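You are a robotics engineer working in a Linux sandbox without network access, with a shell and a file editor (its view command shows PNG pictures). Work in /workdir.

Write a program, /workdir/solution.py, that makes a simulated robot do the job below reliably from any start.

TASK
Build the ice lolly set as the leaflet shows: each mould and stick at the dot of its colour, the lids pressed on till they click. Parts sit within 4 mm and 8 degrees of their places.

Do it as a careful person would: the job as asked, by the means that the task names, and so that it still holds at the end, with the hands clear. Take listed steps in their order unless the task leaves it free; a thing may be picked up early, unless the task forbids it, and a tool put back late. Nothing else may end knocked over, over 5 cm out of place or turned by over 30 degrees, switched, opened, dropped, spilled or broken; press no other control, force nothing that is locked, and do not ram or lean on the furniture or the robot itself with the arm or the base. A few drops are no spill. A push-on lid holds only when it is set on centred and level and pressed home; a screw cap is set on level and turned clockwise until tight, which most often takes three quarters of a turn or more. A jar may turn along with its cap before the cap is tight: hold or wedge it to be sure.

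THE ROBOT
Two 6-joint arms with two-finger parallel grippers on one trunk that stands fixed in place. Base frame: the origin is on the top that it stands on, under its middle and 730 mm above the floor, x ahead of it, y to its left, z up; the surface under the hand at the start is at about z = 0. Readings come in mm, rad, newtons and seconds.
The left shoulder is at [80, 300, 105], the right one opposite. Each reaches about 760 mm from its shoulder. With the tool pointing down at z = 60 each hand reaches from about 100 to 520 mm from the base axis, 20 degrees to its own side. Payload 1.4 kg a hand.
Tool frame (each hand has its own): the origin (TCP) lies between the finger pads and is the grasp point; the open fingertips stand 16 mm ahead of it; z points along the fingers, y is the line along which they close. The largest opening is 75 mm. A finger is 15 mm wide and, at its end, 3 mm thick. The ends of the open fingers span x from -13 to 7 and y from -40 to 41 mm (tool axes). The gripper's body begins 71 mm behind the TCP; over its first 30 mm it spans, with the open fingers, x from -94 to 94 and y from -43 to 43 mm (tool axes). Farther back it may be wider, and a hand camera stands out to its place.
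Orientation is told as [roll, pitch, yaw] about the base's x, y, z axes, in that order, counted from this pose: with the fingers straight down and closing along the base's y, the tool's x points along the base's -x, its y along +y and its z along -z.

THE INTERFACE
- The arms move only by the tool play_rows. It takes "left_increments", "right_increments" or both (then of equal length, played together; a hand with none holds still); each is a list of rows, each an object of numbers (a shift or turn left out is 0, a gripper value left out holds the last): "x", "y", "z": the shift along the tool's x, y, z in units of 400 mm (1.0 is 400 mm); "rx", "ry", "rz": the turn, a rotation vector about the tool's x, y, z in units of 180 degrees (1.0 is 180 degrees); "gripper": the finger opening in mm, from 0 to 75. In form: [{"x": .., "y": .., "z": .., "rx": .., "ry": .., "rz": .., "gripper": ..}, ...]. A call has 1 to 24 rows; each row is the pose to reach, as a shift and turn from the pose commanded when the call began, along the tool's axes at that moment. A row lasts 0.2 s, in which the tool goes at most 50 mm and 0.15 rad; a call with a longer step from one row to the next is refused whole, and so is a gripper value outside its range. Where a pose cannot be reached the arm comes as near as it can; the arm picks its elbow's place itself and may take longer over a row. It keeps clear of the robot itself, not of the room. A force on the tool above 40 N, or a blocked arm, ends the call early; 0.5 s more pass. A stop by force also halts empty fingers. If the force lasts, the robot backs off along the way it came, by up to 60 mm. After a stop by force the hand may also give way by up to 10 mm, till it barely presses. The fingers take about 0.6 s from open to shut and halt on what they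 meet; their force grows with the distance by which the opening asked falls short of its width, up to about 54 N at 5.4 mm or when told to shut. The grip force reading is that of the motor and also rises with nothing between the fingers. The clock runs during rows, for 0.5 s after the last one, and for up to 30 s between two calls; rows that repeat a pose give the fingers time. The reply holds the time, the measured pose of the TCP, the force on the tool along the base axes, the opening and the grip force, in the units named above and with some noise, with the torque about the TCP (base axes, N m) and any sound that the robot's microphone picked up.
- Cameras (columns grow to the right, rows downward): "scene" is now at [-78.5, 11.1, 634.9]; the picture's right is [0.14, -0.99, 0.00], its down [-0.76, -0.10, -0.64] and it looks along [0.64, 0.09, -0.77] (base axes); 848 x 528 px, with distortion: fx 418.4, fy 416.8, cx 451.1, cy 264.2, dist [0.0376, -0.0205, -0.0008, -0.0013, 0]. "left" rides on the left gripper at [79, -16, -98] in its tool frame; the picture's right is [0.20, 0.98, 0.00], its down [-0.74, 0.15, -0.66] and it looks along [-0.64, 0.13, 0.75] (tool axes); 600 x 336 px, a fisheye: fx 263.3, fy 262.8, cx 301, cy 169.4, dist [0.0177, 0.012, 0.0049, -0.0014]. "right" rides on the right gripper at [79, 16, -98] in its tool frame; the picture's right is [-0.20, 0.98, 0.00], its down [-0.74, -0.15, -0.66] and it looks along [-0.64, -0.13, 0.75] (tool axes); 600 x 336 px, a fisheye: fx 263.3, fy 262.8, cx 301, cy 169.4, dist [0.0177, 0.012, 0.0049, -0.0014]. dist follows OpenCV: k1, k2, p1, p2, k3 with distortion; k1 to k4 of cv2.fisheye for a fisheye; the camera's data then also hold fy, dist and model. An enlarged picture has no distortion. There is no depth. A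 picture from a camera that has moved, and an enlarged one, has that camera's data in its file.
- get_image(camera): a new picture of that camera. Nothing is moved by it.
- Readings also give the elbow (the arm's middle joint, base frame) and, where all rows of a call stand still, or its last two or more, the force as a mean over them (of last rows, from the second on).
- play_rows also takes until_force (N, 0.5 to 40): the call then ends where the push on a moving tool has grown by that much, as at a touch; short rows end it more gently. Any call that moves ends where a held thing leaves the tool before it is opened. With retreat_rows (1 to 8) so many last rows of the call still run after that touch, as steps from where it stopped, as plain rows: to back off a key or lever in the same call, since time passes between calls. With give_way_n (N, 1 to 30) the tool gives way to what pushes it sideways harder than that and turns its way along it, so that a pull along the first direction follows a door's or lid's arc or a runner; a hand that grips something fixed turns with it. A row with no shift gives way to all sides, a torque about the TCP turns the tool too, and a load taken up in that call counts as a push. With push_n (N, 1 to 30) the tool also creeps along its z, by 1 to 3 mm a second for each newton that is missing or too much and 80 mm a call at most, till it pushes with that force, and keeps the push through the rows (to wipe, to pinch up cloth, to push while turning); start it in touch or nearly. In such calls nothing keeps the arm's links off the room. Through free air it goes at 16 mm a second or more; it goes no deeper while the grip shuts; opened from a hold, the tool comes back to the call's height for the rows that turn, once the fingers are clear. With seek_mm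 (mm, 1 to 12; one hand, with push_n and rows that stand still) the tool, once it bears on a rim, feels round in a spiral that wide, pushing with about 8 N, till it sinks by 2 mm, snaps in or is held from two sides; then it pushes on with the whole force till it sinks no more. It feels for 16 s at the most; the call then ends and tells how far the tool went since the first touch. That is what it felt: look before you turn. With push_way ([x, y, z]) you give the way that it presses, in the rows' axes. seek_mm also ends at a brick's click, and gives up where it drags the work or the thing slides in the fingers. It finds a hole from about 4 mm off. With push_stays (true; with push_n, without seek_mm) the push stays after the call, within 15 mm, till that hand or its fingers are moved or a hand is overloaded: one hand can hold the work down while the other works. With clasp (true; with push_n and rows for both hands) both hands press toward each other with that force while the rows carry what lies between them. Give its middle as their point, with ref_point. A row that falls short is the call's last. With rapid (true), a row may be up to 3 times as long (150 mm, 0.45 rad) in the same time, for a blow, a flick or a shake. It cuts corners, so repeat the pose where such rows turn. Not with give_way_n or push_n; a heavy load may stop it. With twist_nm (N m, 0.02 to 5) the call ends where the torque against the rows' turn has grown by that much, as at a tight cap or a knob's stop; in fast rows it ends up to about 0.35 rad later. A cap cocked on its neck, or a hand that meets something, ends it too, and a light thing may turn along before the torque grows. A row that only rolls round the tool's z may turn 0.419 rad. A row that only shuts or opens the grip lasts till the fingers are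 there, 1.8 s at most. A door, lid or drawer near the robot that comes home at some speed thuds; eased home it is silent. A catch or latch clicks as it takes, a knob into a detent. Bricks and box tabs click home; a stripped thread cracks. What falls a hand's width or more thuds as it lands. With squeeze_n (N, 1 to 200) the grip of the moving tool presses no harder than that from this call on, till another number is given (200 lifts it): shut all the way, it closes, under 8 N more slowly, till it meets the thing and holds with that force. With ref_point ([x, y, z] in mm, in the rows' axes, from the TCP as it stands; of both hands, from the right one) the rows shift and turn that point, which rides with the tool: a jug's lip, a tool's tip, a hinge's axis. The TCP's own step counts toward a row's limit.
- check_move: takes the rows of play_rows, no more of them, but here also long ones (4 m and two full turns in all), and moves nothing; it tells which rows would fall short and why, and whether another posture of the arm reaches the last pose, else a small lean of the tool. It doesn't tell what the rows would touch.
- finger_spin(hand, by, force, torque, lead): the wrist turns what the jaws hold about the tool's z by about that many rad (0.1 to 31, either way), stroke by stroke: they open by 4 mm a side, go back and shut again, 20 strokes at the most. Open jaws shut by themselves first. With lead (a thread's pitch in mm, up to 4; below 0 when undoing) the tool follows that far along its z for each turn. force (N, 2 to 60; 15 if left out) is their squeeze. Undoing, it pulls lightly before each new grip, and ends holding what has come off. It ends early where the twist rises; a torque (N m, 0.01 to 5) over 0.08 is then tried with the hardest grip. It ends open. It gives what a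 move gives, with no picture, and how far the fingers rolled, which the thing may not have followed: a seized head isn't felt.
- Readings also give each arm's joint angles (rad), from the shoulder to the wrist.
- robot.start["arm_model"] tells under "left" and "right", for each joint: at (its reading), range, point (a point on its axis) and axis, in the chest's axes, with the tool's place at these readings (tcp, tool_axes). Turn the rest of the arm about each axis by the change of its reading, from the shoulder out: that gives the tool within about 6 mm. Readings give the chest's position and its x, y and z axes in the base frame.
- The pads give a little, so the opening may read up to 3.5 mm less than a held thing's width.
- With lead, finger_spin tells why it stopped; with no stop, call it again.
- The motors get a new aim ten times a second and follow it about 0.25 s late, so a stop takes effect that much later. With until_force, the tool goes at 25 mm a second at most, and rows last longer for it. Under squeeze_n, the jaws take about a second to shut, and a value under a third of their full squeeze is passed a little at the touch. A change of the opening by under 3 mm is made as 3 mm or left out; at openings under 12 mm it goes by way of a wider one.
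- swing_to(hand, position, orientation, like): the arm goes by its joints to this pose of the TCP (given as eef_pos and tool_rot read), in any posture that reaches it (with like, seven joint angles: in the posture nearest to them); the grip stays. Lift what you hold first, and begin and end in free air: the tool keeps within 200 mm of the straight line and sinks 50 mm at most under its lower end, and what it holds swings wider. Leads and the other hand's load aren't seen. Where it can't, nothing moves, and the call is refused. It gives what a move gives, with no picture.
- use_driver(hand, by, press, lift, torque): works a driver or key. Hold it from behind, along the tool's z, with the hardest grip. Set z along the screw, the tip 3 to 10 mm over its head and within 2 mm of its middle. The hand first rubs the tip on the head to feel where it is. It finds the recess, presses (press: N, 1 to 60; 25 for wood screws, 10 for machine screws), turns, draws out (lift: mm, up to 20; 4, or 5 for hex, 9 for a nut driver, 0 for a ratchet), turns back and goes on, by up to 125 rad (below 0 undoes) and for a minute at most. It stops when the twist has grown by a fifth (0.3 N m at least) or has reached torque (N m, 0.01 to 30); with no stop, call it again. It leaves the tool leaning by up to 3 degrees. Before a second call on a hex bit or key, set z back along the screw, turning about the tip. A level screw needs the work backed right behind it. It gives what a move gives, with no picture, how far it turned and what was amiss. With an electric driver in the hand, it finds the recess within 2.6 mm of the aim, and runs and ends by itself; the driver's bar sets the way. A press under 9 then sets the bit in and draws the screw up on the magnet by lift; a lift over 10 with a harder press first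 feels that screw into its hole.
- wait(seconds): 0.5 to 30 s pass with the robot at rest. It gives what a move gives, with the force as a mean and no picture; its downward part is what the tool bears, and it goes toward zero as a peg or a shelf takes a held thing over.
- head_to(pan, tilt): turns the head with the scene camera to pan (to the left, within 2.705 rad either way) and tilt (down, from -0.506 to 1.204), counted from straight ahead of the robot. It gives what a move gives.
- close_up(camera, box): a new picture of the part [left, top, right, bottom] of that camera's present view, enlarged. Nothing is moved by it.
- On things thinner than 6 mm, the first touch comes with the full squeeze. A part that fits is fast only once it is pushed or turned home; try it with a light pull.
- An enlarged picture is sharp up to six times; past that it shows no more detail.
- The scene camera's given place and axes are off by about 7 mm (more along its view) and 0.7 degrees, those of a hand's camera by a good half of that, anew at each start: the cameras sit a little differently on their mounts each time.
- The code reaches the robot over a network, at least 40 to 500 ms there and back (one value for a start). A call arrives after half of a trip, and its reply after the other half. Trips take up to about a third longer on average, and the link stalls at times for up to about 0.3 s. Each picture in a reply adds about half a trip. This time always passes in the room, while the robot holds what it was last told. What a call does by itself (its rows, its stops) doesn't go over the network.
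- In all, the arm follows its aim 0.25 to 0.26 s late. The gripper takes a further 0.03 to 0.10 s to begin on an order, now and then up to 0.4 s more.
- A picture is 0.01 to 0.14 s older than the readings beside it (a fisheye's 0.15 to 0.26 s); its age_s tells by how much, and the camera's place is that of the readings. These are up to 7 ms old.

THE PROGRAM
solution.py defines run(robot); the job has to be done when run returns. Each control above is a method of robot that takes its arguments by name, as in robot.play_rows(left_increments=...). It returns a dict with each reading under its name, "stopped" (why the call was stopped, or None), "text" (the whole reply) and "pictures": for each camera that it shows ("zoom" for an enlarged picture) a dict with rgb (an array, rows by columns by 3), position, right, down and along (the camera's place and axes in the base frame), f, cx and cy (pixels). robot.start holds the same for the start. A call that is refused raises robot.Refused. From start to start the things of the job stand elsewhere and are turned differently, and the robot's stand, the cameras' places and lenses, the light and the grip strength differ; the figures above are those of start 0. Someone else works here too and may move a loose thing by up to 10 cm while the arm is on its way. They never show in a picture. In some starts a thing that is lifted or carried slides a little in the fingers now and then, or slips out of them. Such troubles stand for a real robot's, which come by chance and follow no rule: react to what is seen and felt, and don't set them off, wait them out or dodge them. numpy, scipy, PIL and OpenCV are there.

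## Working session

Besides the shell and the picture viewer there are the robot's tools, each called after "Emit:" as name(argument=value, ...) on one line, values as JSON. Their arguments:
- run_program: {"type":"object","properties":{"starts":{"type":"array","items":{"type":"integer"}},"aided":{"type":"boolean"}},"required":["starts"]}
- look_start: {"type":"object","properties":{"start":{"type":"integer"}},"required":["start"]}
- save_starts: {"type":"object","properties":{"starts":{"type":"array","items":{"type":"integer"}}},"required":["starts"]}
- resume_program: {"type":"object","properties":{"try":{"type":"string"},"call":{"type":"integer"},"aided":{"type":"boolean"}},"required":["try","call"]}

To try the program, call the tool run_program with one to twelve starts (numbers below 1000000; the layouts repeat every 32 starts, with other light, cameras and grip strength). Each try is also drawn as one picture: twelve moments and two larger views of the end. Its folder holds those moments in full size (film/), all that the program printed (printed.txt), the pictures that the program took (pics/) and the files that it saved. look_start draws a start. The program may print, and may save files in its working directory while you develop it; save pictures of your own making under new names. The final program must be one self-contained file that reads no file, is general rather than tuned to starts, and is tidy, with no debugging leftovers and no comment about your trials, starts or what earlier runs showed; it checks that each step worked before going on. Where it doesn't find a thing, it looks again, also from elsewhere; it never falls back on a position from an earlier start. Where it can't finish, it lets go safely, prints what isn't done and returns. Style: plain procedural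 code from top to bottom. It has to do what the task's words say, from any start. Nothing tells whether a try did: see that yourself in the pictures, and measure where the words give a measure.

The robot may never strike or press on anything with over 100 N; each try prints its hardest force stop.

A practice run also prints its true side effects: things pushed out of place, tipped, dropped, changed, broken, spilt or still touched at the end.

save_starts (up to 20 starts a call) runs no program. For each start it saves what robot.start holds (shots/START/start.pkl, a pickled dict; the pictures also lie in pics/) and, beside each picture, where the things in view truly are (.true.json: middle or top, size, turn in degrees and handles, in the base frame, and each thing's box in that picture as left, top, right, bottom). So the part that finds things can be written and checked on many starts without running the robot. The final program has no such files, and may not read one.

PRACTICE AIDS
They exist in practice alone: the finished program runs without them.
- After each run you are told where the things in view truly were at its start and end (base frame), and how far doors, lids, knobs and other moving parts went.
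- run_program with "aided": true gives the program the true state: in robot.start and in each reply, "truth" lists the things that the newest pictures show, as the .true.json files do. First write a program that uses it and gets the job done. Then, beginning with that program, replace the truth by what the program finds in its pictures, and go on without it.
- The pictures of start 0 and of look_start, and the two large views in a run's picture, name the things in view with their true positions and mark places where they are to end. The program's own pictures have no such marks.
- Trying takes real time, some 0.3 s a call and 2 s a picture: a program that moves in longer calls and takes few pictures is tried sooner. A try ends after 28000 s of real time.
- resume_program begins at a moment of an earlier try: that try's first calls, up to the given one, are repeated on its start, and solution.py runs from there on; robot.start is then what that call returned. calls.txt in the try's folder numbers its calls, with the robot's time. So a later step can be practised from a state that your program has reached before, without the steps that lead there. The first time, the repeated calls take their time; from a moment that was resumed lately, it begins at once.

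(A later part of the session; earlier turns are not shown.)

```bash
cd /workdir; ls; wc -l src/*.py dev/*.py; cat src/p1*.py src/p2*.py
```

```text
dev
pics
runs
shots
solution.py
src
start0
tmp
    84 src/p1_geometry.py
   193 src/p2_shapes.py
   145 src/p3_arm.py
   256 src/p4_vision.py
   294 src/p5_survey.py
   219 src/p6_motion.py
   171 src/p7_plan.py
   309 src/p8_work.py
    96 dev/base.py
   110 dev/debug.py
    22 dev/e1.py
    23 dev/e2.py
    28 dev/e3.py
    26 dev/e4.py
    21 dev/e5.py
    36 dev/e6.py
    13 dev/e7.py
    13 dev/e8.py
    19 dev/ed.py
    43 dev/emu.py
   138 dev/fit0.py
    18 dev/kin0.py
  1671 dev/lib.py
    11 dev/m1.py
    22 dev/m2.py
    15 dev/m3.py
    23 dev/m4.py
    26 dev/m5.py
    33 dev/meas.py
    19 dev/mont.py
    21 dev/s1.py
     9 dev/t1.py
    11 dev/t10.py
    23 dev/t11.py
    11 dev/t12.py
    13 dev/t2.py
    23 dev/t3.py
    23 dev/t4.py
    18 dev/t5.py
    31 dev/t6.py
     9 dev/t7.py
    26 dev/t8.py
    14 dev/t9.py
     4 dev/v.py
  4333 total
"""Builds the ice lolly set: end frames, deck, moulds, lids, sticks and filler, in the leaflet's order.

Every thing has a small shape model whose edges are fitted to the pictures. The stand's base also
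serves to calibrate the scene camera and both arms. Lengths are in mm, angles in rad, and a pose is
a 4 x 4 matrix in the robot's base frame.
"""
from types import SimpleNamespace as Record

import cv2
import numpy as np
from numpy.linalg import inv, norm
from scipy.optimize import least_squares

# ---------------------------------------------------------------- poses

DEG = np.pi / 180
X, Y, Z = np.eye(3)


def pose(place=(0, 0, 0), turn=(0, 0, 0)):
    """The pose at this place, turned by this rotation vector."""
    out = np.eye(4)
    out[:3, :3] = cv2.Rodrigues(np.array(turn, float))[0]
    out[:3, 3] = place
    return out


def spin(axis, angle):
    """The turn about an axis; for many angles, many turns."""
    cross = np.zeros((4, 4))
    cross[:3, :3] = np.cross(np.eye(3), axis)
    angle = np.asarray(angle, float)[..., None, None]
    return np.eye(4) + np.sin(angle) * cross + (1 - np.cos(angle)) * (cross @ cross)


def raised(T, height):
    return pose(Z * height) @ T


def turn_of(T):
    """The rotation vector of a pose."""
    return cv2.Rodrigues(np.ascontiguousarray(T[:3, :3]))[0].ravel()


def carry(T, points):
    return np.asarray(points, float) @ T[:3, :3].T + T[:3, 3]


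def unit(v):
    return v / (norm(v, axis=-1, keepdims=True) + 1e-12)


def nudge(frame, step):
    """The motion that shifts and turns by the six numbers of step, along the axes of frame."""
    return frame @ pose(step[:3], step[3:]) @ inv(frame)


def offset(frame, motion):
    """The six numbers of a motion along the axes of frame: the inverse of nudge."""
    local = inv(frame) @ motion @ frame
    return np.r_[local[:3, 3], turn_of(local)]


def blend(A, B, share):
    """The pose at this share of the straight way from A to B."""
    out = A @ pose(turn=turn_of(inv(A) @ B) * share)
    out[:3, 3] = A[:3, 3] + (B[:3, 3] - A[:3, 3]) * share
    return out


def gap_between(A, B):
    """Distance and angle between two poses."""
    return norm(A[:3, 3] - B[:3, 3]), norm(turn_of(inv(A) @ B))


def heading(v):
    return np.arctan2(v[..., 1], v[..., 0])


def spread(shift, rise, tilt, yaw):
    """How far a pose may be off: sideways and up in mm, in tilt and yaw in degrees."""
    return np.array([shift, shift, rise, tilt * DEG, tilt * DEG, yaw * DEG])


# ---------------------------------------------------------------- shapes

def oblong(z, width, length, radius=0.0, at=(0, 0), steps=3):
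    """A level ring of points: a rectangle with rounded corners."""
    points = []
    for k, (sx, sy) in enumerate([(1, 1), (-1, 1), (-1, -1), (1, -1)]):
        for a in (k + np.arange(steps + 1) / max(steps, 1)) * np.pi / 2:
            points.append([at[0] + sx * (width / 2 - radius) + radius * np.cos(a),
                           at[1] + sy * (length / 2 - radius) + radius * np.sin(a), z])
    return np.array(points)


def square(z, width, length, at=(0, 0)):
    return oblong(z, width, length, 0, at, 0)


def circle(z, diameter, at=(0, 0), count=24):
    a = np.arange(count) * 2 * np.pi / count
    return np.stack([at[0] + diameter / 2 * np.cos(a), at[1] + diameter / 2 * np.sin(a), np.full(count, z)], 1)


def loft(rings, first=-Z, last=Z, caps=(True, True)):
    """A skin over rings, as edges (both ends, normals to the left and right) and triangles.

    first and last are the normals of the faces that adjoin the first and the last ring.
    """
    here = np.array(rings, float)
    onward = np.roll(here, -1, 1)
    count = here.shape[1]
    sides = unit(np.cross(onward[1:] - here[:-1], here[1:] - onward[:-1]))
    normals = np.concatenate([np.tile(first, (1, count, 1)), sides, np.tile(last, (1, count, 1))])
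    edges = [np.stack([here, onward, normals[1:], normals[:-1]], 2),
             np.stack([here[:-1], here[1:], np.roll(sides, 1, 1), sides], 2)]
    faces = [np.stack([here[:-1], onward[:-1], onward[1:]], 2), np.stack([here[:-1], onward[1:], here[1:]], 2)]
    for capped, ring in zip(caps, (here[0][::-1], here[-1])):
        if capped:
            faces.append(np.stack([np.tile(ring[0], (count - 2, 1)), ring[1:-1], ring[2:]], 1))
    return np.concatenate([e.reshape(-1, 4, 3) for e in edges]), np.concatenate([f.reshape(-1, 3, 3) for f in faces])


def boss(rings):
    """A hollow wall that stands on a level face."""
    return loft(rings, first=Z, caps=(False, False))


def block(low, high, width, length, x=0, y=0):
    return loft([square(low, width, length, (x, y)), square(high, width, length, (x, y))])


def filling(box):
    """A block that hides what lies behind it, but has no edges to look for."""
    edges, faces = block(*box)
    return edges[:0], faces


def balls_in(middle, half):
    """Balls (x, y, z, radius) that fill a box."""
    radius = half.min()
    counts = np.ceil(2 * (half - radius) / max(1.6 * radius, 9)).astype(int) + 1
    grid = np.meshgrid(*[np.linspace(radius - h, h - radius, min(n, 24)) for h, n in zip(half, counts)])
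    return np.c_[np.stack(grid, -1).reshape(-1, 3) + middle, np.full(grid[0].size, max(radius, 1.3 * radius - 3.6))]


def shape(boxes, solids=None, trims=()):
    """Boxes (low, high, width, length, x, y) to keep clear of, and the skins that pictures show.

    The solids make the silhouette; the trims add detail to them.
    """
    solids = solids or [filling(box) for box in boxes]
    boxes = np.array([(tuple(box) + (0, 0))[:6] for box in boxes], float)
    middles, halves = np.c_[boxes[:, 4:], boxes[:, :2].mean(1)], np.c_[boxes[:, 2:4], boxes[:, 1] - boxes[:, 0]] / 2
    edges, faces = (np.concatenate(column) for column in zip(*solids, *trims))
    lumps = [np.unique(skin[1].reshape(-1, 3), axis=0) for skin in solids]
    low, high = (middles - halves).min(0), (middles + halves).max(0)
    return Record(edges=edges, faces=faces, lumps=lumps, corners=np.concatenate(lumps), middle=(low + high) / 2,
                  half=(high - low) / 2, radius=norm(high - low) / 2, box_middles=middles, box_halves=halves,
                  balls=np.concatenate([balls_in(*box) for box in zip(middles, halves)]))


SEATS = [-100, -60, -20, 20, 60]     # along the base: the five moulds' rims, with the dots before them
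SOCKETS = [-132, 132]
FILLER_SEAT = 102
DOT_ROW, PLATE, SHOULDER = -33, 12, 50
TRAY, RAILS, HOLDER_PITCH = 9, 21, 54


def base_shape():
    arc = np.linspace(0.05, np.pi / 2, 4)
    edge = [(2.8 * (1 - np.cos(a)), 2.8 * np.sin(a)) for a in arc]
    edge += [(PLATE - z, r) for z, r in edge[::-1]]
    rim = [(PLATE, 25.7, 42.1, 3.6), (18, 25.7, 42.1, 3.6), (18, 23.5, 39.8, 2), (16, 19.6, 36, 0.5),
           (PLATE, 19.6, 36, 0.5)]
    socket = [(PLATE, 16.7, 64.7, 4.5), (26, 16.7, 64.7, 4.5), (26, 11.5, 59.5, 1.5), (24.5, 8.55, 56.55, 0.3),
              (PLATE, 8.55, 56.55, 0.3)]
    return shape([(0, PLATE, 296, 90), (PLATE, 18, 186, 42, -20, 0)] + [(PLATE, 26, 17, 65, x, 0) for x in SOCKETS],
                 [loft([oblong(z, 290.4 + 2 * r, 84.4 + 2 * r, r) for z, r in edge])],
                 [boss([oblong(*ring, (x, 0), 2) for ring in profile])
                  for profile, places in ((rim, SEATS), (socket, SOCKETS)) for x in places])


def deck_shape():
    holes = sorted([(x, 23.4, 41.5) for x in SEATS] + [(x, 9.5, 25.4) for x in SOCKETS] + [(FILLER_SEAT, 17.2, 17.2)])
    ends = [-143] + [x + side * width / 2 for x, width, _ in holes for side in (-1, 1)] + [143]
    boxes = [(0, 6, b - a, 56, (a + b) / 2, 0) for a, b in zip(ends[::2], ends[1::2])]
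    boxes += [(0, 6, width, 28 - length / 2, x, side * (14 + length / 4))
              for x, width, length in holes for side in (-1, 1)]
    walls = [loft([square(z, width, length, (x, 0)) for z in (6, 0)], Z, -Z, (False, False))
             for x, width, length in holes]
    return shape(boxes, trims=walls + [loft([square(z, 286, 56) for z in (0, 6)], caps=(False, False))])


def rounded(*rings):
    return loft([oblong(*ring) for ring in rings])


def turned(*rings):
    return loft([circle(*ring) for ring in rings])


SHAPES = {
    "base": base_shape(),
    "deck": deck_shape(),
    "frame": shape([(0, SHOULDER, 8, 56), (SHOULDER, 68, 8, 24)],
                   [block(0, SHOULDER, 8, 56),
                    loft([square(SHOULDER, 8, 24), square(65, 8, 24), square(68, 4.2, 20.2)], Z, caps=(False, True))]),
    "mould": shape([(0, 20, 19, 36), (20, 75, 22, 40)],
                   [rounded((0, 16, 33, 4), (44, 22, 40, 4.7), (75, 22, 40, 4.7), (75, 17.5, 35.5, 2.8),
                            (40, 17.5, 35.5, 2.8))]),
    "lid": shape([(0, 6, 17, 35), (6, 15, 28, 48)],
                 [rounded((6, 28, 48, 5), (15, 28, 48, 5), (15, 8, 16, 0.3), (13, 4.6, 12.6, 0.2), (6.5, 4.6, 12.6, 0.2)),
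                  rounded((0, 15, 33, 2), (2, 17, 35, 2.5), (6, 17, 35, 2.5))]),
    "stick": shape([(0, 60, 4, 12), (60, 98, 10, 24)],
                   [rounded((0, 4, 12, 1), (60, 4, 12, 1)),
                    rounded((60, 8.2, 21.6, 3), (66, 10, 24, 3), (90, 10, 24, 3), (98, 8, 18, 3))]),
    "filler": shape([(0, 34, 16, 16), (34, 46, 28, 28), (46, 64, 38, 24), (46, 64, 24, 38)],
                    [turned((0, 12.4), (12, 16), (34, 16)),
                     turned((34, 24), (52, 38), (64, 38), (64, 34), (52, 34), (38, 20))]),
    "dot": shape([(0, 0.1, 12, 12)], [loft([circle(0, 12, count=12)])]),
    # The tray of the sticks and moulds, from the middle stick's foot, and that of the deck, from the deck's.
    "stick tray": shape([(-TRAY, 0, 270, 220, 0, -5)]
                        + [(0, 35, 11.5, 19.5, HOLDER_PITCH * k, 0) for k in range(-2, 3)]
                        + [(0, 12, 27, 44, HOLDER_PITCH * k, 74) for k in range(-2, 3)]),
    "deck tray": shape([(-21, -12, 270, 180, 0, -50), (-12, 0, 10, 66, -76, 0), (-12, 0, 10, 66, 76, 0),
                        (-12, -2, 14.5, 64, 30, -96), (-12, -2, 14.5, 64, 95, -96), (-12, 15, 27, 27, -66, -97)]),
    "leaflet": shape([(0, 303, 80, 424, 40, 0)], [block(0, 300, 2, 420, 1, 0)]),
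    "wall": shape([(0, 1500, 200, 3000, 100, 0)]),
    "table": shape([(-100, 0, 3000, 3000)]),
    "trunk": shape([(0, 30, 110, 110), (0, 800, 70, 70, -20, 0), (0, 150, 100, 100, 60, 300), (0, 150, 100, 100, 60, -300)]),
}


def thing(kind, colour=None, T=None):
    return Record(kind=kind, colour=colour, shape=SHAPES[kind], T=T, sunk=-1, seat=None)


def middle_of(item):
    return carry(item.T, item.shape.middle)


def corners_of(item):
    return carry(item.T, item.shape.corners)


# For each kind of part, in the leaflet's order: the ways it can rest, the turns that leave it looking
# the same, the level of its foot in the stand, how deep it goes into its seat and into a holder, the
# kind that it is set into, and where it can be held (place, line of the fingers, width), the best first.
UPRIGHT, HALF_TURN, UPSIDE_DOWN = np.eye(4), spin(Z, np.pi), spin(Y, np.pi)
ON_FACE, ON_EDGE = spin(Y, np.pi / 2), spin(X, np.pi / 2)
KINDS = {
    "frame": Record(rests=[UPRIGHT, ON_FACE, ON_EDGE], same=[UPRIGHT, HALF_TURN],
                    level=PLATE, depth=14, sunk=10, host=None,
                    holds=[((0, 0, 58), Y, 24), ((0, 0, 57), X, 8), ((0, 0, 42), Y, 56), ((0, 0, 42), X, 8),
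                           ((0, 0, 14), Y, 56), ((0, 0, 14), X, 8)]),
    "deck": Record(rests=[UPRIGHT, ON_EDGE], same=[UPRIGHT, pose((0, 0, 6), X * np.pi)],
                   level=PLATE + SHOULDER, depth=18, sunk=-1, host="frame",
                   holds=[((0, 0, 3), X, 16.6), ((0, 0, 3), Y, 56), ((-50, 0, 3), Y, 56), ((50, 0, 3), Y, 56)]),
    "mould": Record(rests=[UPRIGHT, spin(Y, 87 * DEG), spin(X, 86 * DEG), UPSIDE_DOWN], same=[UPRIGHT, HALF_TURN],
                    level=PLATE, depth=56, sunk=12, host="deck",
                    holds=[((0, 0, 68), Y, 40), ((0, 0, 68), X, 22), ((0, 0, 46), Y, 40), ((0, 0, 46), X, 22),
                           ((0, 0, 22), Y, 36.5), ((0, 0, 22), X, 19)]),
    "lid": Record(rests=[UPRIGHT, UPSIDE_DOWN, ON_FACE], same=[UPRIGHT, HALF_TURN],
                  level=81, depth=6, sunk=-1, host="mould",
                  holds=[((0, 0, 10.5), Y, 48), ((0, 0, 10.5), X, 28), ((0, 0, 7.5), Z, 15)]),
    "stick": Record(rests=[UPRIGHT, spin(Y, 87.5 * DEG), spin(X, 85 * DEG)], same=[UPRIGHT, HALF_TURN],
                    level=36, depth=60, sunk=38, host="lid",
                    holds=[((0, 0, 81), Y, 24), ((0, 0, 81), X, 10), ((0, 0, 42), Y, 12), ((0, 0, 42), X, 4)]),
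    "filler": Record(rests=[UPRIGHT, spin(Y, 77 * DEG), UPSIDE_DOWN], same=list(spin(Z, np.arange(18) * 20 * DEG)),
                     level=34, depth=34, sunk=-1, host="deck",
                     holds=[((0, 0, z), spin(Z, a)[:3, 0], width) for z, width in ((58, 38), (23, 16))
                            for a in np.arange(6) * 30 * DEG]),
}
```

```bash
cd /workdir; cat src/p3*.py src/p4*.py
```

```text
# ---------------------------------------------------------------- the arms

SIDE = {"left": 1, "right": -1}
FINGERS_DOWN = spin(Y, np.pi)
# Joints here: shoulder yaw, shoulder pitch, elbow, wrist pitch, wrist swing, wrist roll.
JOINT_AXES = np.array([Z, Y, Y, Y, X, Z])
JOINT_PLACES = [pose((60, 0, 105)), pose((20, 0, 0)), pose((0, 0, 264), -Y * np.pi / 2),
                pose((245, 0, 60), -Y * np.pi / 2), pose((0, 0, -74)), pose()]
TOOL_PLACE = pose((-44, 0, -166.3), Y * np.pi)
JOINT_LOW = np.array([-2.0, -1.2, 0.035, -1.535, -1.4, -2.059])
JOINT_HIGH = np.array([2.0, 2.059, 2.7, 1.535, 1.4, 2.059])
STIFFNESS = np.array([80, 80, 80, 10, 10, 10.0])                  # N m a rad
PLAY = np.array([0.14, 0.03, 0.02, 0.04, 0.08, 0.05]) * DEG       # how far a link trails its motor
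SAG = np.array([0, 0.05, 0.05, 0.35, 0.5, 0]) * DEG               # its bend for each N m of weight
LINK_MASSES = [(1, 1.2, (0, 0, 132)), (2, 1.0, (130, 0, 55)), (3, 0.45, (20, 0, -60)), (4, 0.4, (0, 0, -20)),
               (5, 0.6, (0, 0, -80))]


def link_poses(q, hand):
    """The poses of the six links and of the tool; q may hold many postures."""
    T, links = pose(Y * 300 * SIDE[hand]), []
    for k in range(6):
        T = T @ JOINT_PLACES[k] @ spin(JOINT_AXES[k], q[..., k])
        links.append(T)
    return np.stack(links + [T @ TOOL_PLACE], -3)


def tool_pose(q, hand):
    return link_poses(q, hand)[..., 6, :, :]


def joints_for(T, hand):
    """The joint angles that put the tool at T; out of reach, the elbow's lies beyond its range."""
    wrist = T @ inv(TOOL_PLACE)
    place = wrist[..., :3, 3] - JOINT_PLACES[0][:3, 3] - Y * 300 * SIDE[hand]
    yaw = heading(place)
    M = spin(Z, -yaw) @ wrist
    pitch = np.arctan2(M[..., 0, 2], M[..., 2, 2])
    out, up = norm(place[..., :2], axis=-1) - 20 + 74 * np.sin(pitch), place[..., 2] + 74 * np.cos(pitch)
    forearm = np.hypot(245, 60)
    cosine = (out ** 2 + up ** 2 - 264 ** 2 - forearm ** 2) / (2 * 264 * forearm)
    bend = np.arccos(np.clip(cosine, -1, 1))
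    shoulder = np.arctan2(out, up) - np.arctan2(forearm * np.sin(bend), 264 + forearm * np.cos(bend))
    elbow = np.where(cosine < 0.96, bend + np.arctan2(60, 245), -1.0)
    return np.stack([yaw, shoulder, elbow, (pitch - shoulder - elbow) % (2 * np.pi) - np.pi,
                     np.arcsin(np.clip(-M[..., 1, 2], -1, 1)), np.arctan2(M[..., 1, 0], M[..., 1, 1])], -1)


def joint_room(q):
    """How far the joints are from their nearest end."""
    return np.minimum(q - JOINT_LOW, JOINT_HIGH - q).min(-1)


def joint_torques(links, point, force):
    """The torques (N m) that a force at a point gives about the six joints."""
    axes = np.einsum("jab,jb->ja", links[:6, :3, :3], JOINT_AXES)
    return (np.cross(point - links[:6, :3, 3], force) * axes).sum(1) / 1000


def sag_at(q, hand):
    links = link_poses(q, hand)
    return SAG * sum(joint_torques(links, carry(links[k], at), -9.81 * mass * Z) * (np.arange(6) <= k)
                     for k, mass, at in LINK_MASSES)


def link_angles(arm, T):
    """The angles at which the links truly stand when the tool is at T."""
    return joints_for(inv(arm.fix) @ T, arm.hand)


def motor_angles(arm, angles):
    """The readings at which the links stand at these angles, apart from the joints' play."""
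    return angles - arm.zero - sag_at(angles, arm.hand)


def note_tool(arm, read):
    """Takes in a reading of the tool's pose, and works out where the arm truly is."""
    q = joints_for(read, arm.hand)
    arm.trail = np.clip(arm.trail - (q - arm.q), -PLAY, PLAY)
    arm.q = q
    arm.angles = q + arm.zero + arm.trail + sag_at(q, arm.hand)
    arm.T = arm.fix @ tool_pose(arm.angles, arm.hand)
    if arm.held is not None:
        arm.held.T = arm.T @ arm.grasp


def read_tool(reply, hand):
    roll, pitch, yaw = reply[hand + "_tool_rot"]
    return pose(reply[hand + "_eef_pos"], Z * yaw) @ spin(Y, pitch) @ spin(X, roll) @ FINGERS_DOWN


def camera_pose(picture):
    u, _, v = np.linalg.svd(np.array([picture["right"], picture["down"], picture["along"]]).T)
    out = pose(picture["position"])
    out[:3, :3] = u @ v
    return out


def new_arm(start, hand):
    read = read_tool(start, hand)
    q, mount = joints_for(read, hand), inv(read) @ camera_pose(start["pictures"][hand])
    return Record(hand=hand, q=q, angles=q, command=q, T=read, opening=start[hand + "_opening"], zero=np.zeros(6),
                  trail=np.zeros(6), stand=np.eye(4), fix=np.eye(4), told_mount=mount, mount=mount,
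                  doubt=30, held=None, grasp=None, width=0)


def leaning(place, yaw, tilt):
    """The tool at a place, its fingers leaning by tilt toward the heading yaw, the camera behind."""
    return pose(place, Z * yaw) @ spin(Y, -tilt) @ FINGERS_DOWN


def finger_shape(side):
    """A wedge whose pad lies at y = 0. Its sections: z, how far back it reaches along x, its thickness."""
    sections = [(-68, -104, 31), (-44, -88, 24), (-26, -51, 14), (-12, -36, 7), (-3, -27, 5), (5, -17, 4),
                (11, -9, 3.5), (16, -2, 3)]
    boxes = [(low[0], high[0], 7 - (low[1] + high[1]) / 2, low[2], 3.5 + (low[1] + high[1]) / 4, side * low[2] / 2)
             for low, high in zip(sections, sections[1:])]
    rings = [square(z, 9 - back, thick + 1, ((7 + back) / 2, side * thick / 2)) for z, back, thick in sections]
    return shape(boxes, [loft(rings)])


for _side in (1, -1):
    SHAPES["finger", _side] = finger_shape(_side)
    SHAPES["palm", _side] = shape([(-92, -60, 112, 94, -46, 0), (-114, -80, 30, 36, -86, 0), (-200, -88, 66, 66, -45, 0),
                                   (-126, -108, 100, 18, 30, -10 * _side), (-131, -92, 39, 39, 89, -16 * _side)])
SHAPES["wrist"] = shape([(-106, -40, 130, 64, 34, 0), (-45, 35, 76, 85)])
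SHAPES["forearm"] = shape([(20, 100, 300, 80, 120, 0)])
SHAPES["upper arm"] = shape([(0, 300, 90, 90)])


def hand_parts(arm, tool, opening):
    fingers = [thing(("finger", side), T=tool @ pose(Y * side * opening / 2)) for side in (1, -1)]
    return fingers + [thing(("palm", SIDE[arm.hand]), T=tool)]


def arm_parts(arm, links, opening):
    """The arm's parts as things, from the fingers up; links may hold many postures."""
    limbs = [thing(kind, T=links[..., k, :, :]) for k, kind in ((3, "wrist"), (2, "forearm"), (1, "upper arm"))]
    return hand_parts(arm, links[..., 6, :, :], opening) + limbs


def parts_now(arm):
    return arm_parts(arm, arm.fix @ link_poses(arm.angles, arm.hand), arm.opening)


# ---------------------------------------------------------------- pictures

# For each colour: the middle and half width of its hues, and its least and greatest saturation.
COLOURS = {"red": (4, 12, 0.58, 2), "orange": (28.5, 8.5, 0.68, 2), "yellow": (47, 9.5, 0.62, 2),
           "green": (97, 30, 0.42, 2), "purple": (275, 27, 0.33, 2), "blue": (215, 14, 0.38, 2),
           "pink": (337, 22, 0.22, 0.7)}
LOLLIES = ["purple", "yellow", "red", "orange", "green"]


def likeness(image, colour, pale=False):
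    """For each pixel, from 0 to 1, how much it is of this colour; with pale, also where gloss washes it out."""
    hue, saturation, value = np.moveaxis(cv2.cvtColor(image, cv2.COLOR_RGB2HSV), -1, 0)
    if colour == "white":
        return np.clip((0.28 - saturation) / 0.18, 0, 1) * np.clip(value - 0.05, 0, 1)
    middle, width, least, most = COLOURS[colour]
    off = np.abs((hue - middle + 180) % 360 - 180)
    rich = saturation / (least + 0.15) if pale else (saturation - least) / 0.1 + 0.5
    return (np.clip((width - off) / (6 if pale else 3) + 0.5 + 0.3 * pale, 0, 1) * np.clip(rich, 0, 1)
            * np.clip((most - saturation) / 0.1 + 0.5, 0, 1) * np.clip((value - 0.03) / 0.05, 0, 1))


def project(view, points):
    """The pixels of points that are given in the camera's axes."""
    lens, k = view.lens, view.lens.get("dist")
    if lens.get("model") == "fisheye":
        out = np.hypot(points[..., 0], points[..., 1]) + 1e-9
        angle = np.minimum(np.arctan2(out, points[..., 2]), 1.8)
        scale = angle * np.polyval(np.r_[k[::-1], 1], angle ** 2) / out
        x, y = points[..., 0] * scale, points[..., 1] * scale
    else:
        depth = np.maximum(points[..., 2], 1.0)
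        x, y = points[..., 0] / depth, points[..., 1] / depth
        if k is not None:
            r2 = np.minimum(x * x + y * y, 2.5)
            scale = 1 + k[0] * r2 + k[1] * r2 ** 2 + k[4] * r2 ** 3
            x, y = (x * scale + 2 * k[2] * x * y + k[3] * (r2 + 2 * x * x),
                    y * scale + 2 * k[3] * x * y + k[2] * (r2 + 2 * y * y))
    return np.stack([lens["f"] * x + lens["cx"], lens.get("fy", lens["f"]) * y + lens["cy"]], -1)


def pixels(view, points):
    return project(view, carry(inv(view.T), points))


def in_picture(view, uv, border=4):
    rows, columns = view.image.shape[:2]
    return (uv >= border).all(-1) & (uv[..., 0] < columns - border) & (uv[..., 1] < rows - border)


def colours_at(view, uv):
    uv = uv.astype(np.float32)
    return cv2.remap(view.image, uv[..., 0], uv[..., 1], cv2.INTER_LINEAR, borderMode=cv2.BORDER_REPLICATE)


def sight_line(view, uv):
    """The direction in which the camera sees a pixel, or each of many."""
    flat = np.zeros(np.shape(uv))
    for _ in range(8):
        angle = norm(flat, axis=-1, keepdims=True) * (view.lens.get("model") == "fisheye")
        ray = np.concatenate([flat * np.sinc(angle / np.pi), np.cos(angle)], -1)
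        flat = flat + (uv - project(view, ray)) / view.lens["f"]
    return unit(ray) @ view.T[:3, :3].T


def at_height(view, uv, z):
    ray = sight_line(view, uv)
    return view.T[:3, 3] + ray * (z - view.T[2, 3]) / np.minimum(ray[..., 2:], -0.05)


def pixels_per_mm(view, point):
    return view.lens["f"] / norm(point - view.T[:3, 3])


def new_view(job, camera, picture):
    """A picture with its colour cast taken out, and where its camera truly was."""
    image = cv2.GaussianBlur(picture["rgb"].astype(np.float32), (0, 0), 0.8)
    if camera not in job.white:
        darkest = image.min(2)
        job.white[camera] = image[darkest > np.percentile(darkest, 97)].mean(0)
    view = Record(camera=camera, lens={k: v for k, v in picture.items() if k != "rgb"}, image=image / job.white[camera])
    if camera == "scene":
        view.T = job.scene_fix @ camera_pose(picture)
    else:
        arm = job.arms[camera]
        note_tool(arm, camera_pose(picture) @ inv(arm.told_mount))
        view.T = arm.T @ arm.mount
    view.robot = [part for arm in job.arms.values() for part in parts_now(arm)[:3 if arm.hand == camera else 6]]
    job.lenses.setdefault(camera, view)
    return view


def wide_view(job, camera):
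    return new_view(job, camera, job.robot.get_image(camera=camera)["pictures"][camera])


def close_view(job, camera, points, border=6):
    """An enlarged picture of the part of the camera's view that holds these points."""
    whole = job.lenses[camera]
    T = job.scene_T if camera == "scene" else job.arms[camera].T @ job.arms[camera].mount
    uv = project(whole, carry(inv(T), points))
    size = np.array(whole.image.shape[1::-1])
    low, high = np.clip(uv.min(0) - border, 0, size), np.clip(uv.max(0) + border, 0, size)
    half = np.maximum((high - low) / 2, size / 11 if camera == "scene" else 36)
    middle = np.clip((low + high) / 2, half, size - half)
    box = [int(round(v)) for v in (*(middle - half), *(middle + half))]
    return new_view(job, camera, job.robot.close_up(camera=camera, box=box)["pictures"]["zoom"])


# ---------------------------------------------------------------- fitting shapes to pictures

def behind(view, points, things, slack=0.3):
    """Which points (in the camera's axes) lie behind one of the things."""
    out = np.zeros(len(points), bool)
    far = norm(points, axis=1)
    rays = (points / far[:, None]).astype(np.float32)
    to_camera = inv(view.T)
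    for item in things:
        M = to_camera @ item.T
        middle = carry(M, item.shape.middle)
        along = rays @ middle
        near = np.flatnonzero(~out & (middle @ middle - along ** 2 < item.shape.radius ** 2)
                              & (far > along - item.shape.radius))
        if len(near):
            a, b, c = np.moveaxis(carry(M, item.shape.faces), 1, 0)
            planes = np.array([np.cross(a, b), np.cross(b, c), np.cross(c, a)])
            volume = (planes[0] * c).sum(1)
            facing = volume < -1e-6
            sides = rays[near] @ planes[:, facing].transpose(0, 2, 1).astype(np.float32)
            inside = (sides <= 0).all(0) & (sides.sum(0) * (far[near, None] - slack) < volume[facing])
            out[near] = inside.any(1)
    return out


def edge_points(view, item, scene, spacing):
    """Points along the edges of the item that this view shows, with their normals in the picture.

    At a border (1) the item's colour ends along the normal, or begins (-1).
    """
    M = inv(view.T) @ item.T
    edges = item.shape.edges
    start, end = carry(M, edges[:, 0]), carry(M, edges[:, 1])
    left, right = edges[:, 2] @ M[:3, :3].T, edges[:, 3] @ M[:3, :3].T
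    left_seen, right_seen = (left * start).sum(1) < 0, (right * start).sum(1) < 0
    convex = (np.cross(left, right) * (end - start)).sum(1) > -1e-6
    outline = (left_seen != right_seen) & convex
    crease = left_seen & right_seen & ((left * right).sum(1) < 0.8)
    length = np.minimum(norm(project(view, end) - project(view, start), axis=1), 1500)
    count = np.where((outline | crease) & (start[:, 2] > 15) & (end[:, 2] > 15), length / spacing + 0.6, 0).astype(int)
    k = np.repeat(np.arange(len(edges)), count)
    share = (np.arange(len(k)) - np.repeat(np.cumsum(count) - count, count) + 0.5) / count[k]
    points = start[k] + (end - start)[k] * share[:, None]
    keep = in_picture(view, project(view, points)) & (carry(inv(M), points)[:, 2] > item.sunk)
    points, k = points[keep], k[keep]
    keep = ~behind(view, points + 0.05 * (left + right)[k], [item] + [s for s in scene if s is not item] + view.robot)
    points, k = points[keep], k[keep]
    uv = project(view, points)
    way = unit(end - start)[k] * np.where(left_seen[k], 1, -1)[:, None]
    along = unit(project(view, points + 0.01 * way) - uv)
    normal = np.stack([-along[:, 1], along[:, 0]], 1)
    slope = np.stack([((project(view, points + 0.01 * axis) - uv) * normal).sum(1) for axis in (X, Y, Z)], 1) / 0.01
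    beyond = 20 * (points + 2.5 * slope / (slope ** 2).sum(1, keepdims=True))
    alike = behind(view, beyond, [item] + [s for s in scene if s.colour == item.colour and s is not item])
    outline, lighter = outline[k] & ~alike, np.where(crease[k], (right - left)[k] @ view.T[2, :3], 0)
    border = outline * 1.0
    if item.colour == "white":     # only its upper faces look white
        upper = np.where(left_seen[:, None], left, right)[k] @ view.T[2, :3] > 0.3
        border = border * upper - np.sign(lighter) * (np.abs(lighter) > 0.7) * convex[k]
    return Record(points=carry(view.T, points), uv=uv, along=along, normal=normal, slope=slope @ view.T[:3, :3].T,
                  outline=outline, lighter=lighter, border=border)


def seek_edges(view, found, colour, reach, rough):
    """For each edge point: how far along its normal the picture shows that edge, and how surely."""
    steps = np.arange(-int(2.5 * reach) - 6, int(2.5 * reach) + 7)
    across = found.uv[:, None] + steps[:, None] * found.normal[:, None]
    line = sum(colours_at(view, across + side * found.along[:, None]) for side in (-1.5, 0, 1.5)) / 3
    own = likeness(line, colour, pale=True)
    inner, outer = (own[:, :-6] + own[:, 1:-5]) / 2, (own[:, 6:] + own[:, 5:-1]) / 2
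    ending = (inner - outer) * found.border[:, None]
    if rough:
        change = np.maximum(ending, 0) + 0.3 * (own[:, 2:-4] - own[:, 4:-2]) * found.border[:, None]
        sure = np.clip(2.5 * ending - 0.3, 0, 1)
    else:
        step = line[:, 4:-2] - line[:, 2:-4]
        change = norm(step, axis=2)
        wrong_way = step.sum(2) * found.lighter[:, None] * (np.abs(found.lighter[:, None]) > 0.25) < 0
        within = np.clip(np.minimum(inner, outer) * (3 if colour == "white" else 1), 0, 1) * np.where(wrong_way, 0.2, 0.7)
        fitting = np.where(found.outline[:, None], np.clip(0.15 + 1.5 * (inner - outer), 0, 1),
                           np.maximum(within, np.minimum(2 * ending, 1)))
        sure = fitting * np.clip(change / (norm(line[:, 3:-3], axis=2) + 0.15) / 0.07 - 0.25, 0, 1)
    before, here, after = change[:, :-2], change[:, 1:-1], change[:, 2:]
    place = steps[4:-4] + np.clip(0.5 * (before - after) / np.minimum(before - 2 * here + after, -1e-9), -1, 1)
    sure = sure[:, 1:-1] * ((here > before) & (here >= after))
    best = (sure * np.sqrt(np.abs(here)) * np.exp(-0.5 * (place / reach) ** 2)).argmax(1)
    rows = np.arange(len(best))
    return place[rows, best], sure[rows, best]


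def freedom(members, frame, doubt):
    """Things and views that may move as one, along the axes of frame, by about doubt."""
    return Record(members=members, frame=frame.copy(), doubt=np.array(doubt, float), moved=np.zeros(6))


def fit(views, targets, freedoms, scene, reaches=(2, 1.2, 0.7, 0.4, 0.3), rough=()):
    """Moves the freedoms' members till the targets' edges lie on those of the views.

    Each round looks as far as its reach (mm); the rough rounds come first and go by colour alone.
    Each target gets the length of its outline in view (seen), the share of it that was found (match),
    and the length of all its edges found less that of the outline missed (support).
    """
    # Besides, the outlines in each view may all lie a little too far in or out.
    weight = np.concatenate([f.doubt for f in freedoms] + [np.full(len(views), 0.4)]) ** -2
    for number, reach in enumerate(tuple(rough) + tuple(reaches)):
        rows, tally = [(np.zeros((0, len(weight))),) + (np.zeros(0),) * 5], []
        for view in views:
            for item in targets:
                scale = pixels_per_mm(view, middle_of(item))
                spacing = np.clip(scale * item.shape.radius / 16, 3, 9) * (1.5 if number < len(rough) else 1)
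                found = edge_points(view, item, scene, spacing)
                if len(found.uv) < 4:
                    continue
                window = np.clip(reach * scale, 1.0, 60)
                miss, sure = seek_edges(view, found, item.colour, window, number < len(rough))
                slopes = []
                for f in freedoms:
                    sign = any(m is item for m in f.members) - any(m is view for m in f.members)
                    lever = np.cross(found.points - f.frame[:3, 3], found.slope)
                    slopes += [sign * found.slope @ f.frame[:3, :3], sign * lever @ f.frame[:3, :3]]
                slopes += [found.border[:, None] * (other is view) for other in views]
                noise = (0.4 ** 2 + (0.08 * scale) ** 2 + (0.4 * window) ** 2) * 20 / spacing
                rows.append((np.hstack(slopes), miss, sure, *np.outer([noise, window, 0.8 + 0.3 * scale], miss * 0 + 1)))
                tally.append((item, found.border != 0, spacing / scale))
        slopes, miss, sure, noise, window, tolerance = (np.concatenate(column) for column in zip(*rows))
        moved, step = np.concatenate([f.moved for f in freedoms] + [np.zeros(len(views))]), np.zeros(len(weight))
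        for _ in range(5):
            trust = sure / noise / (1 + ((miss - slopes @ step) / window) ** 2) ** 2
            knowledge = slopes.T @ (slopes * trust[:, None])
            step = np.linalg.solve(knowledge + np.diag(weight), slopes.T @ (trust * miss) - weight * moved)
        for k, f in enumerate(freedoms):
            f.moved = f.moved + step[6 * k:6 * k + 6]
            motion = nudge(f.frame, step[6 * k:6 * k + 6])
            f.frame = motion @ f.frame
            for member in f.members:
                member.T = motion @ member.T
    hit, first = (np.abs(miss - slopes @ step) < tolerance) & (sure > 0.25), 0
    for item in targets:
        item.match = item.seen = item.support = 0.0
    for item, outline, length in tally:
        own, first = hit[first:first + len(outline)], first + len(outline)
        item.match += length * (outline & own).sum()
        item.seen += length * outline.sum()
        item.support += length * (own.sum() - (outline & ~own).sum())
    for item in targets:
        item.match /= max(item.seen, 10)
```

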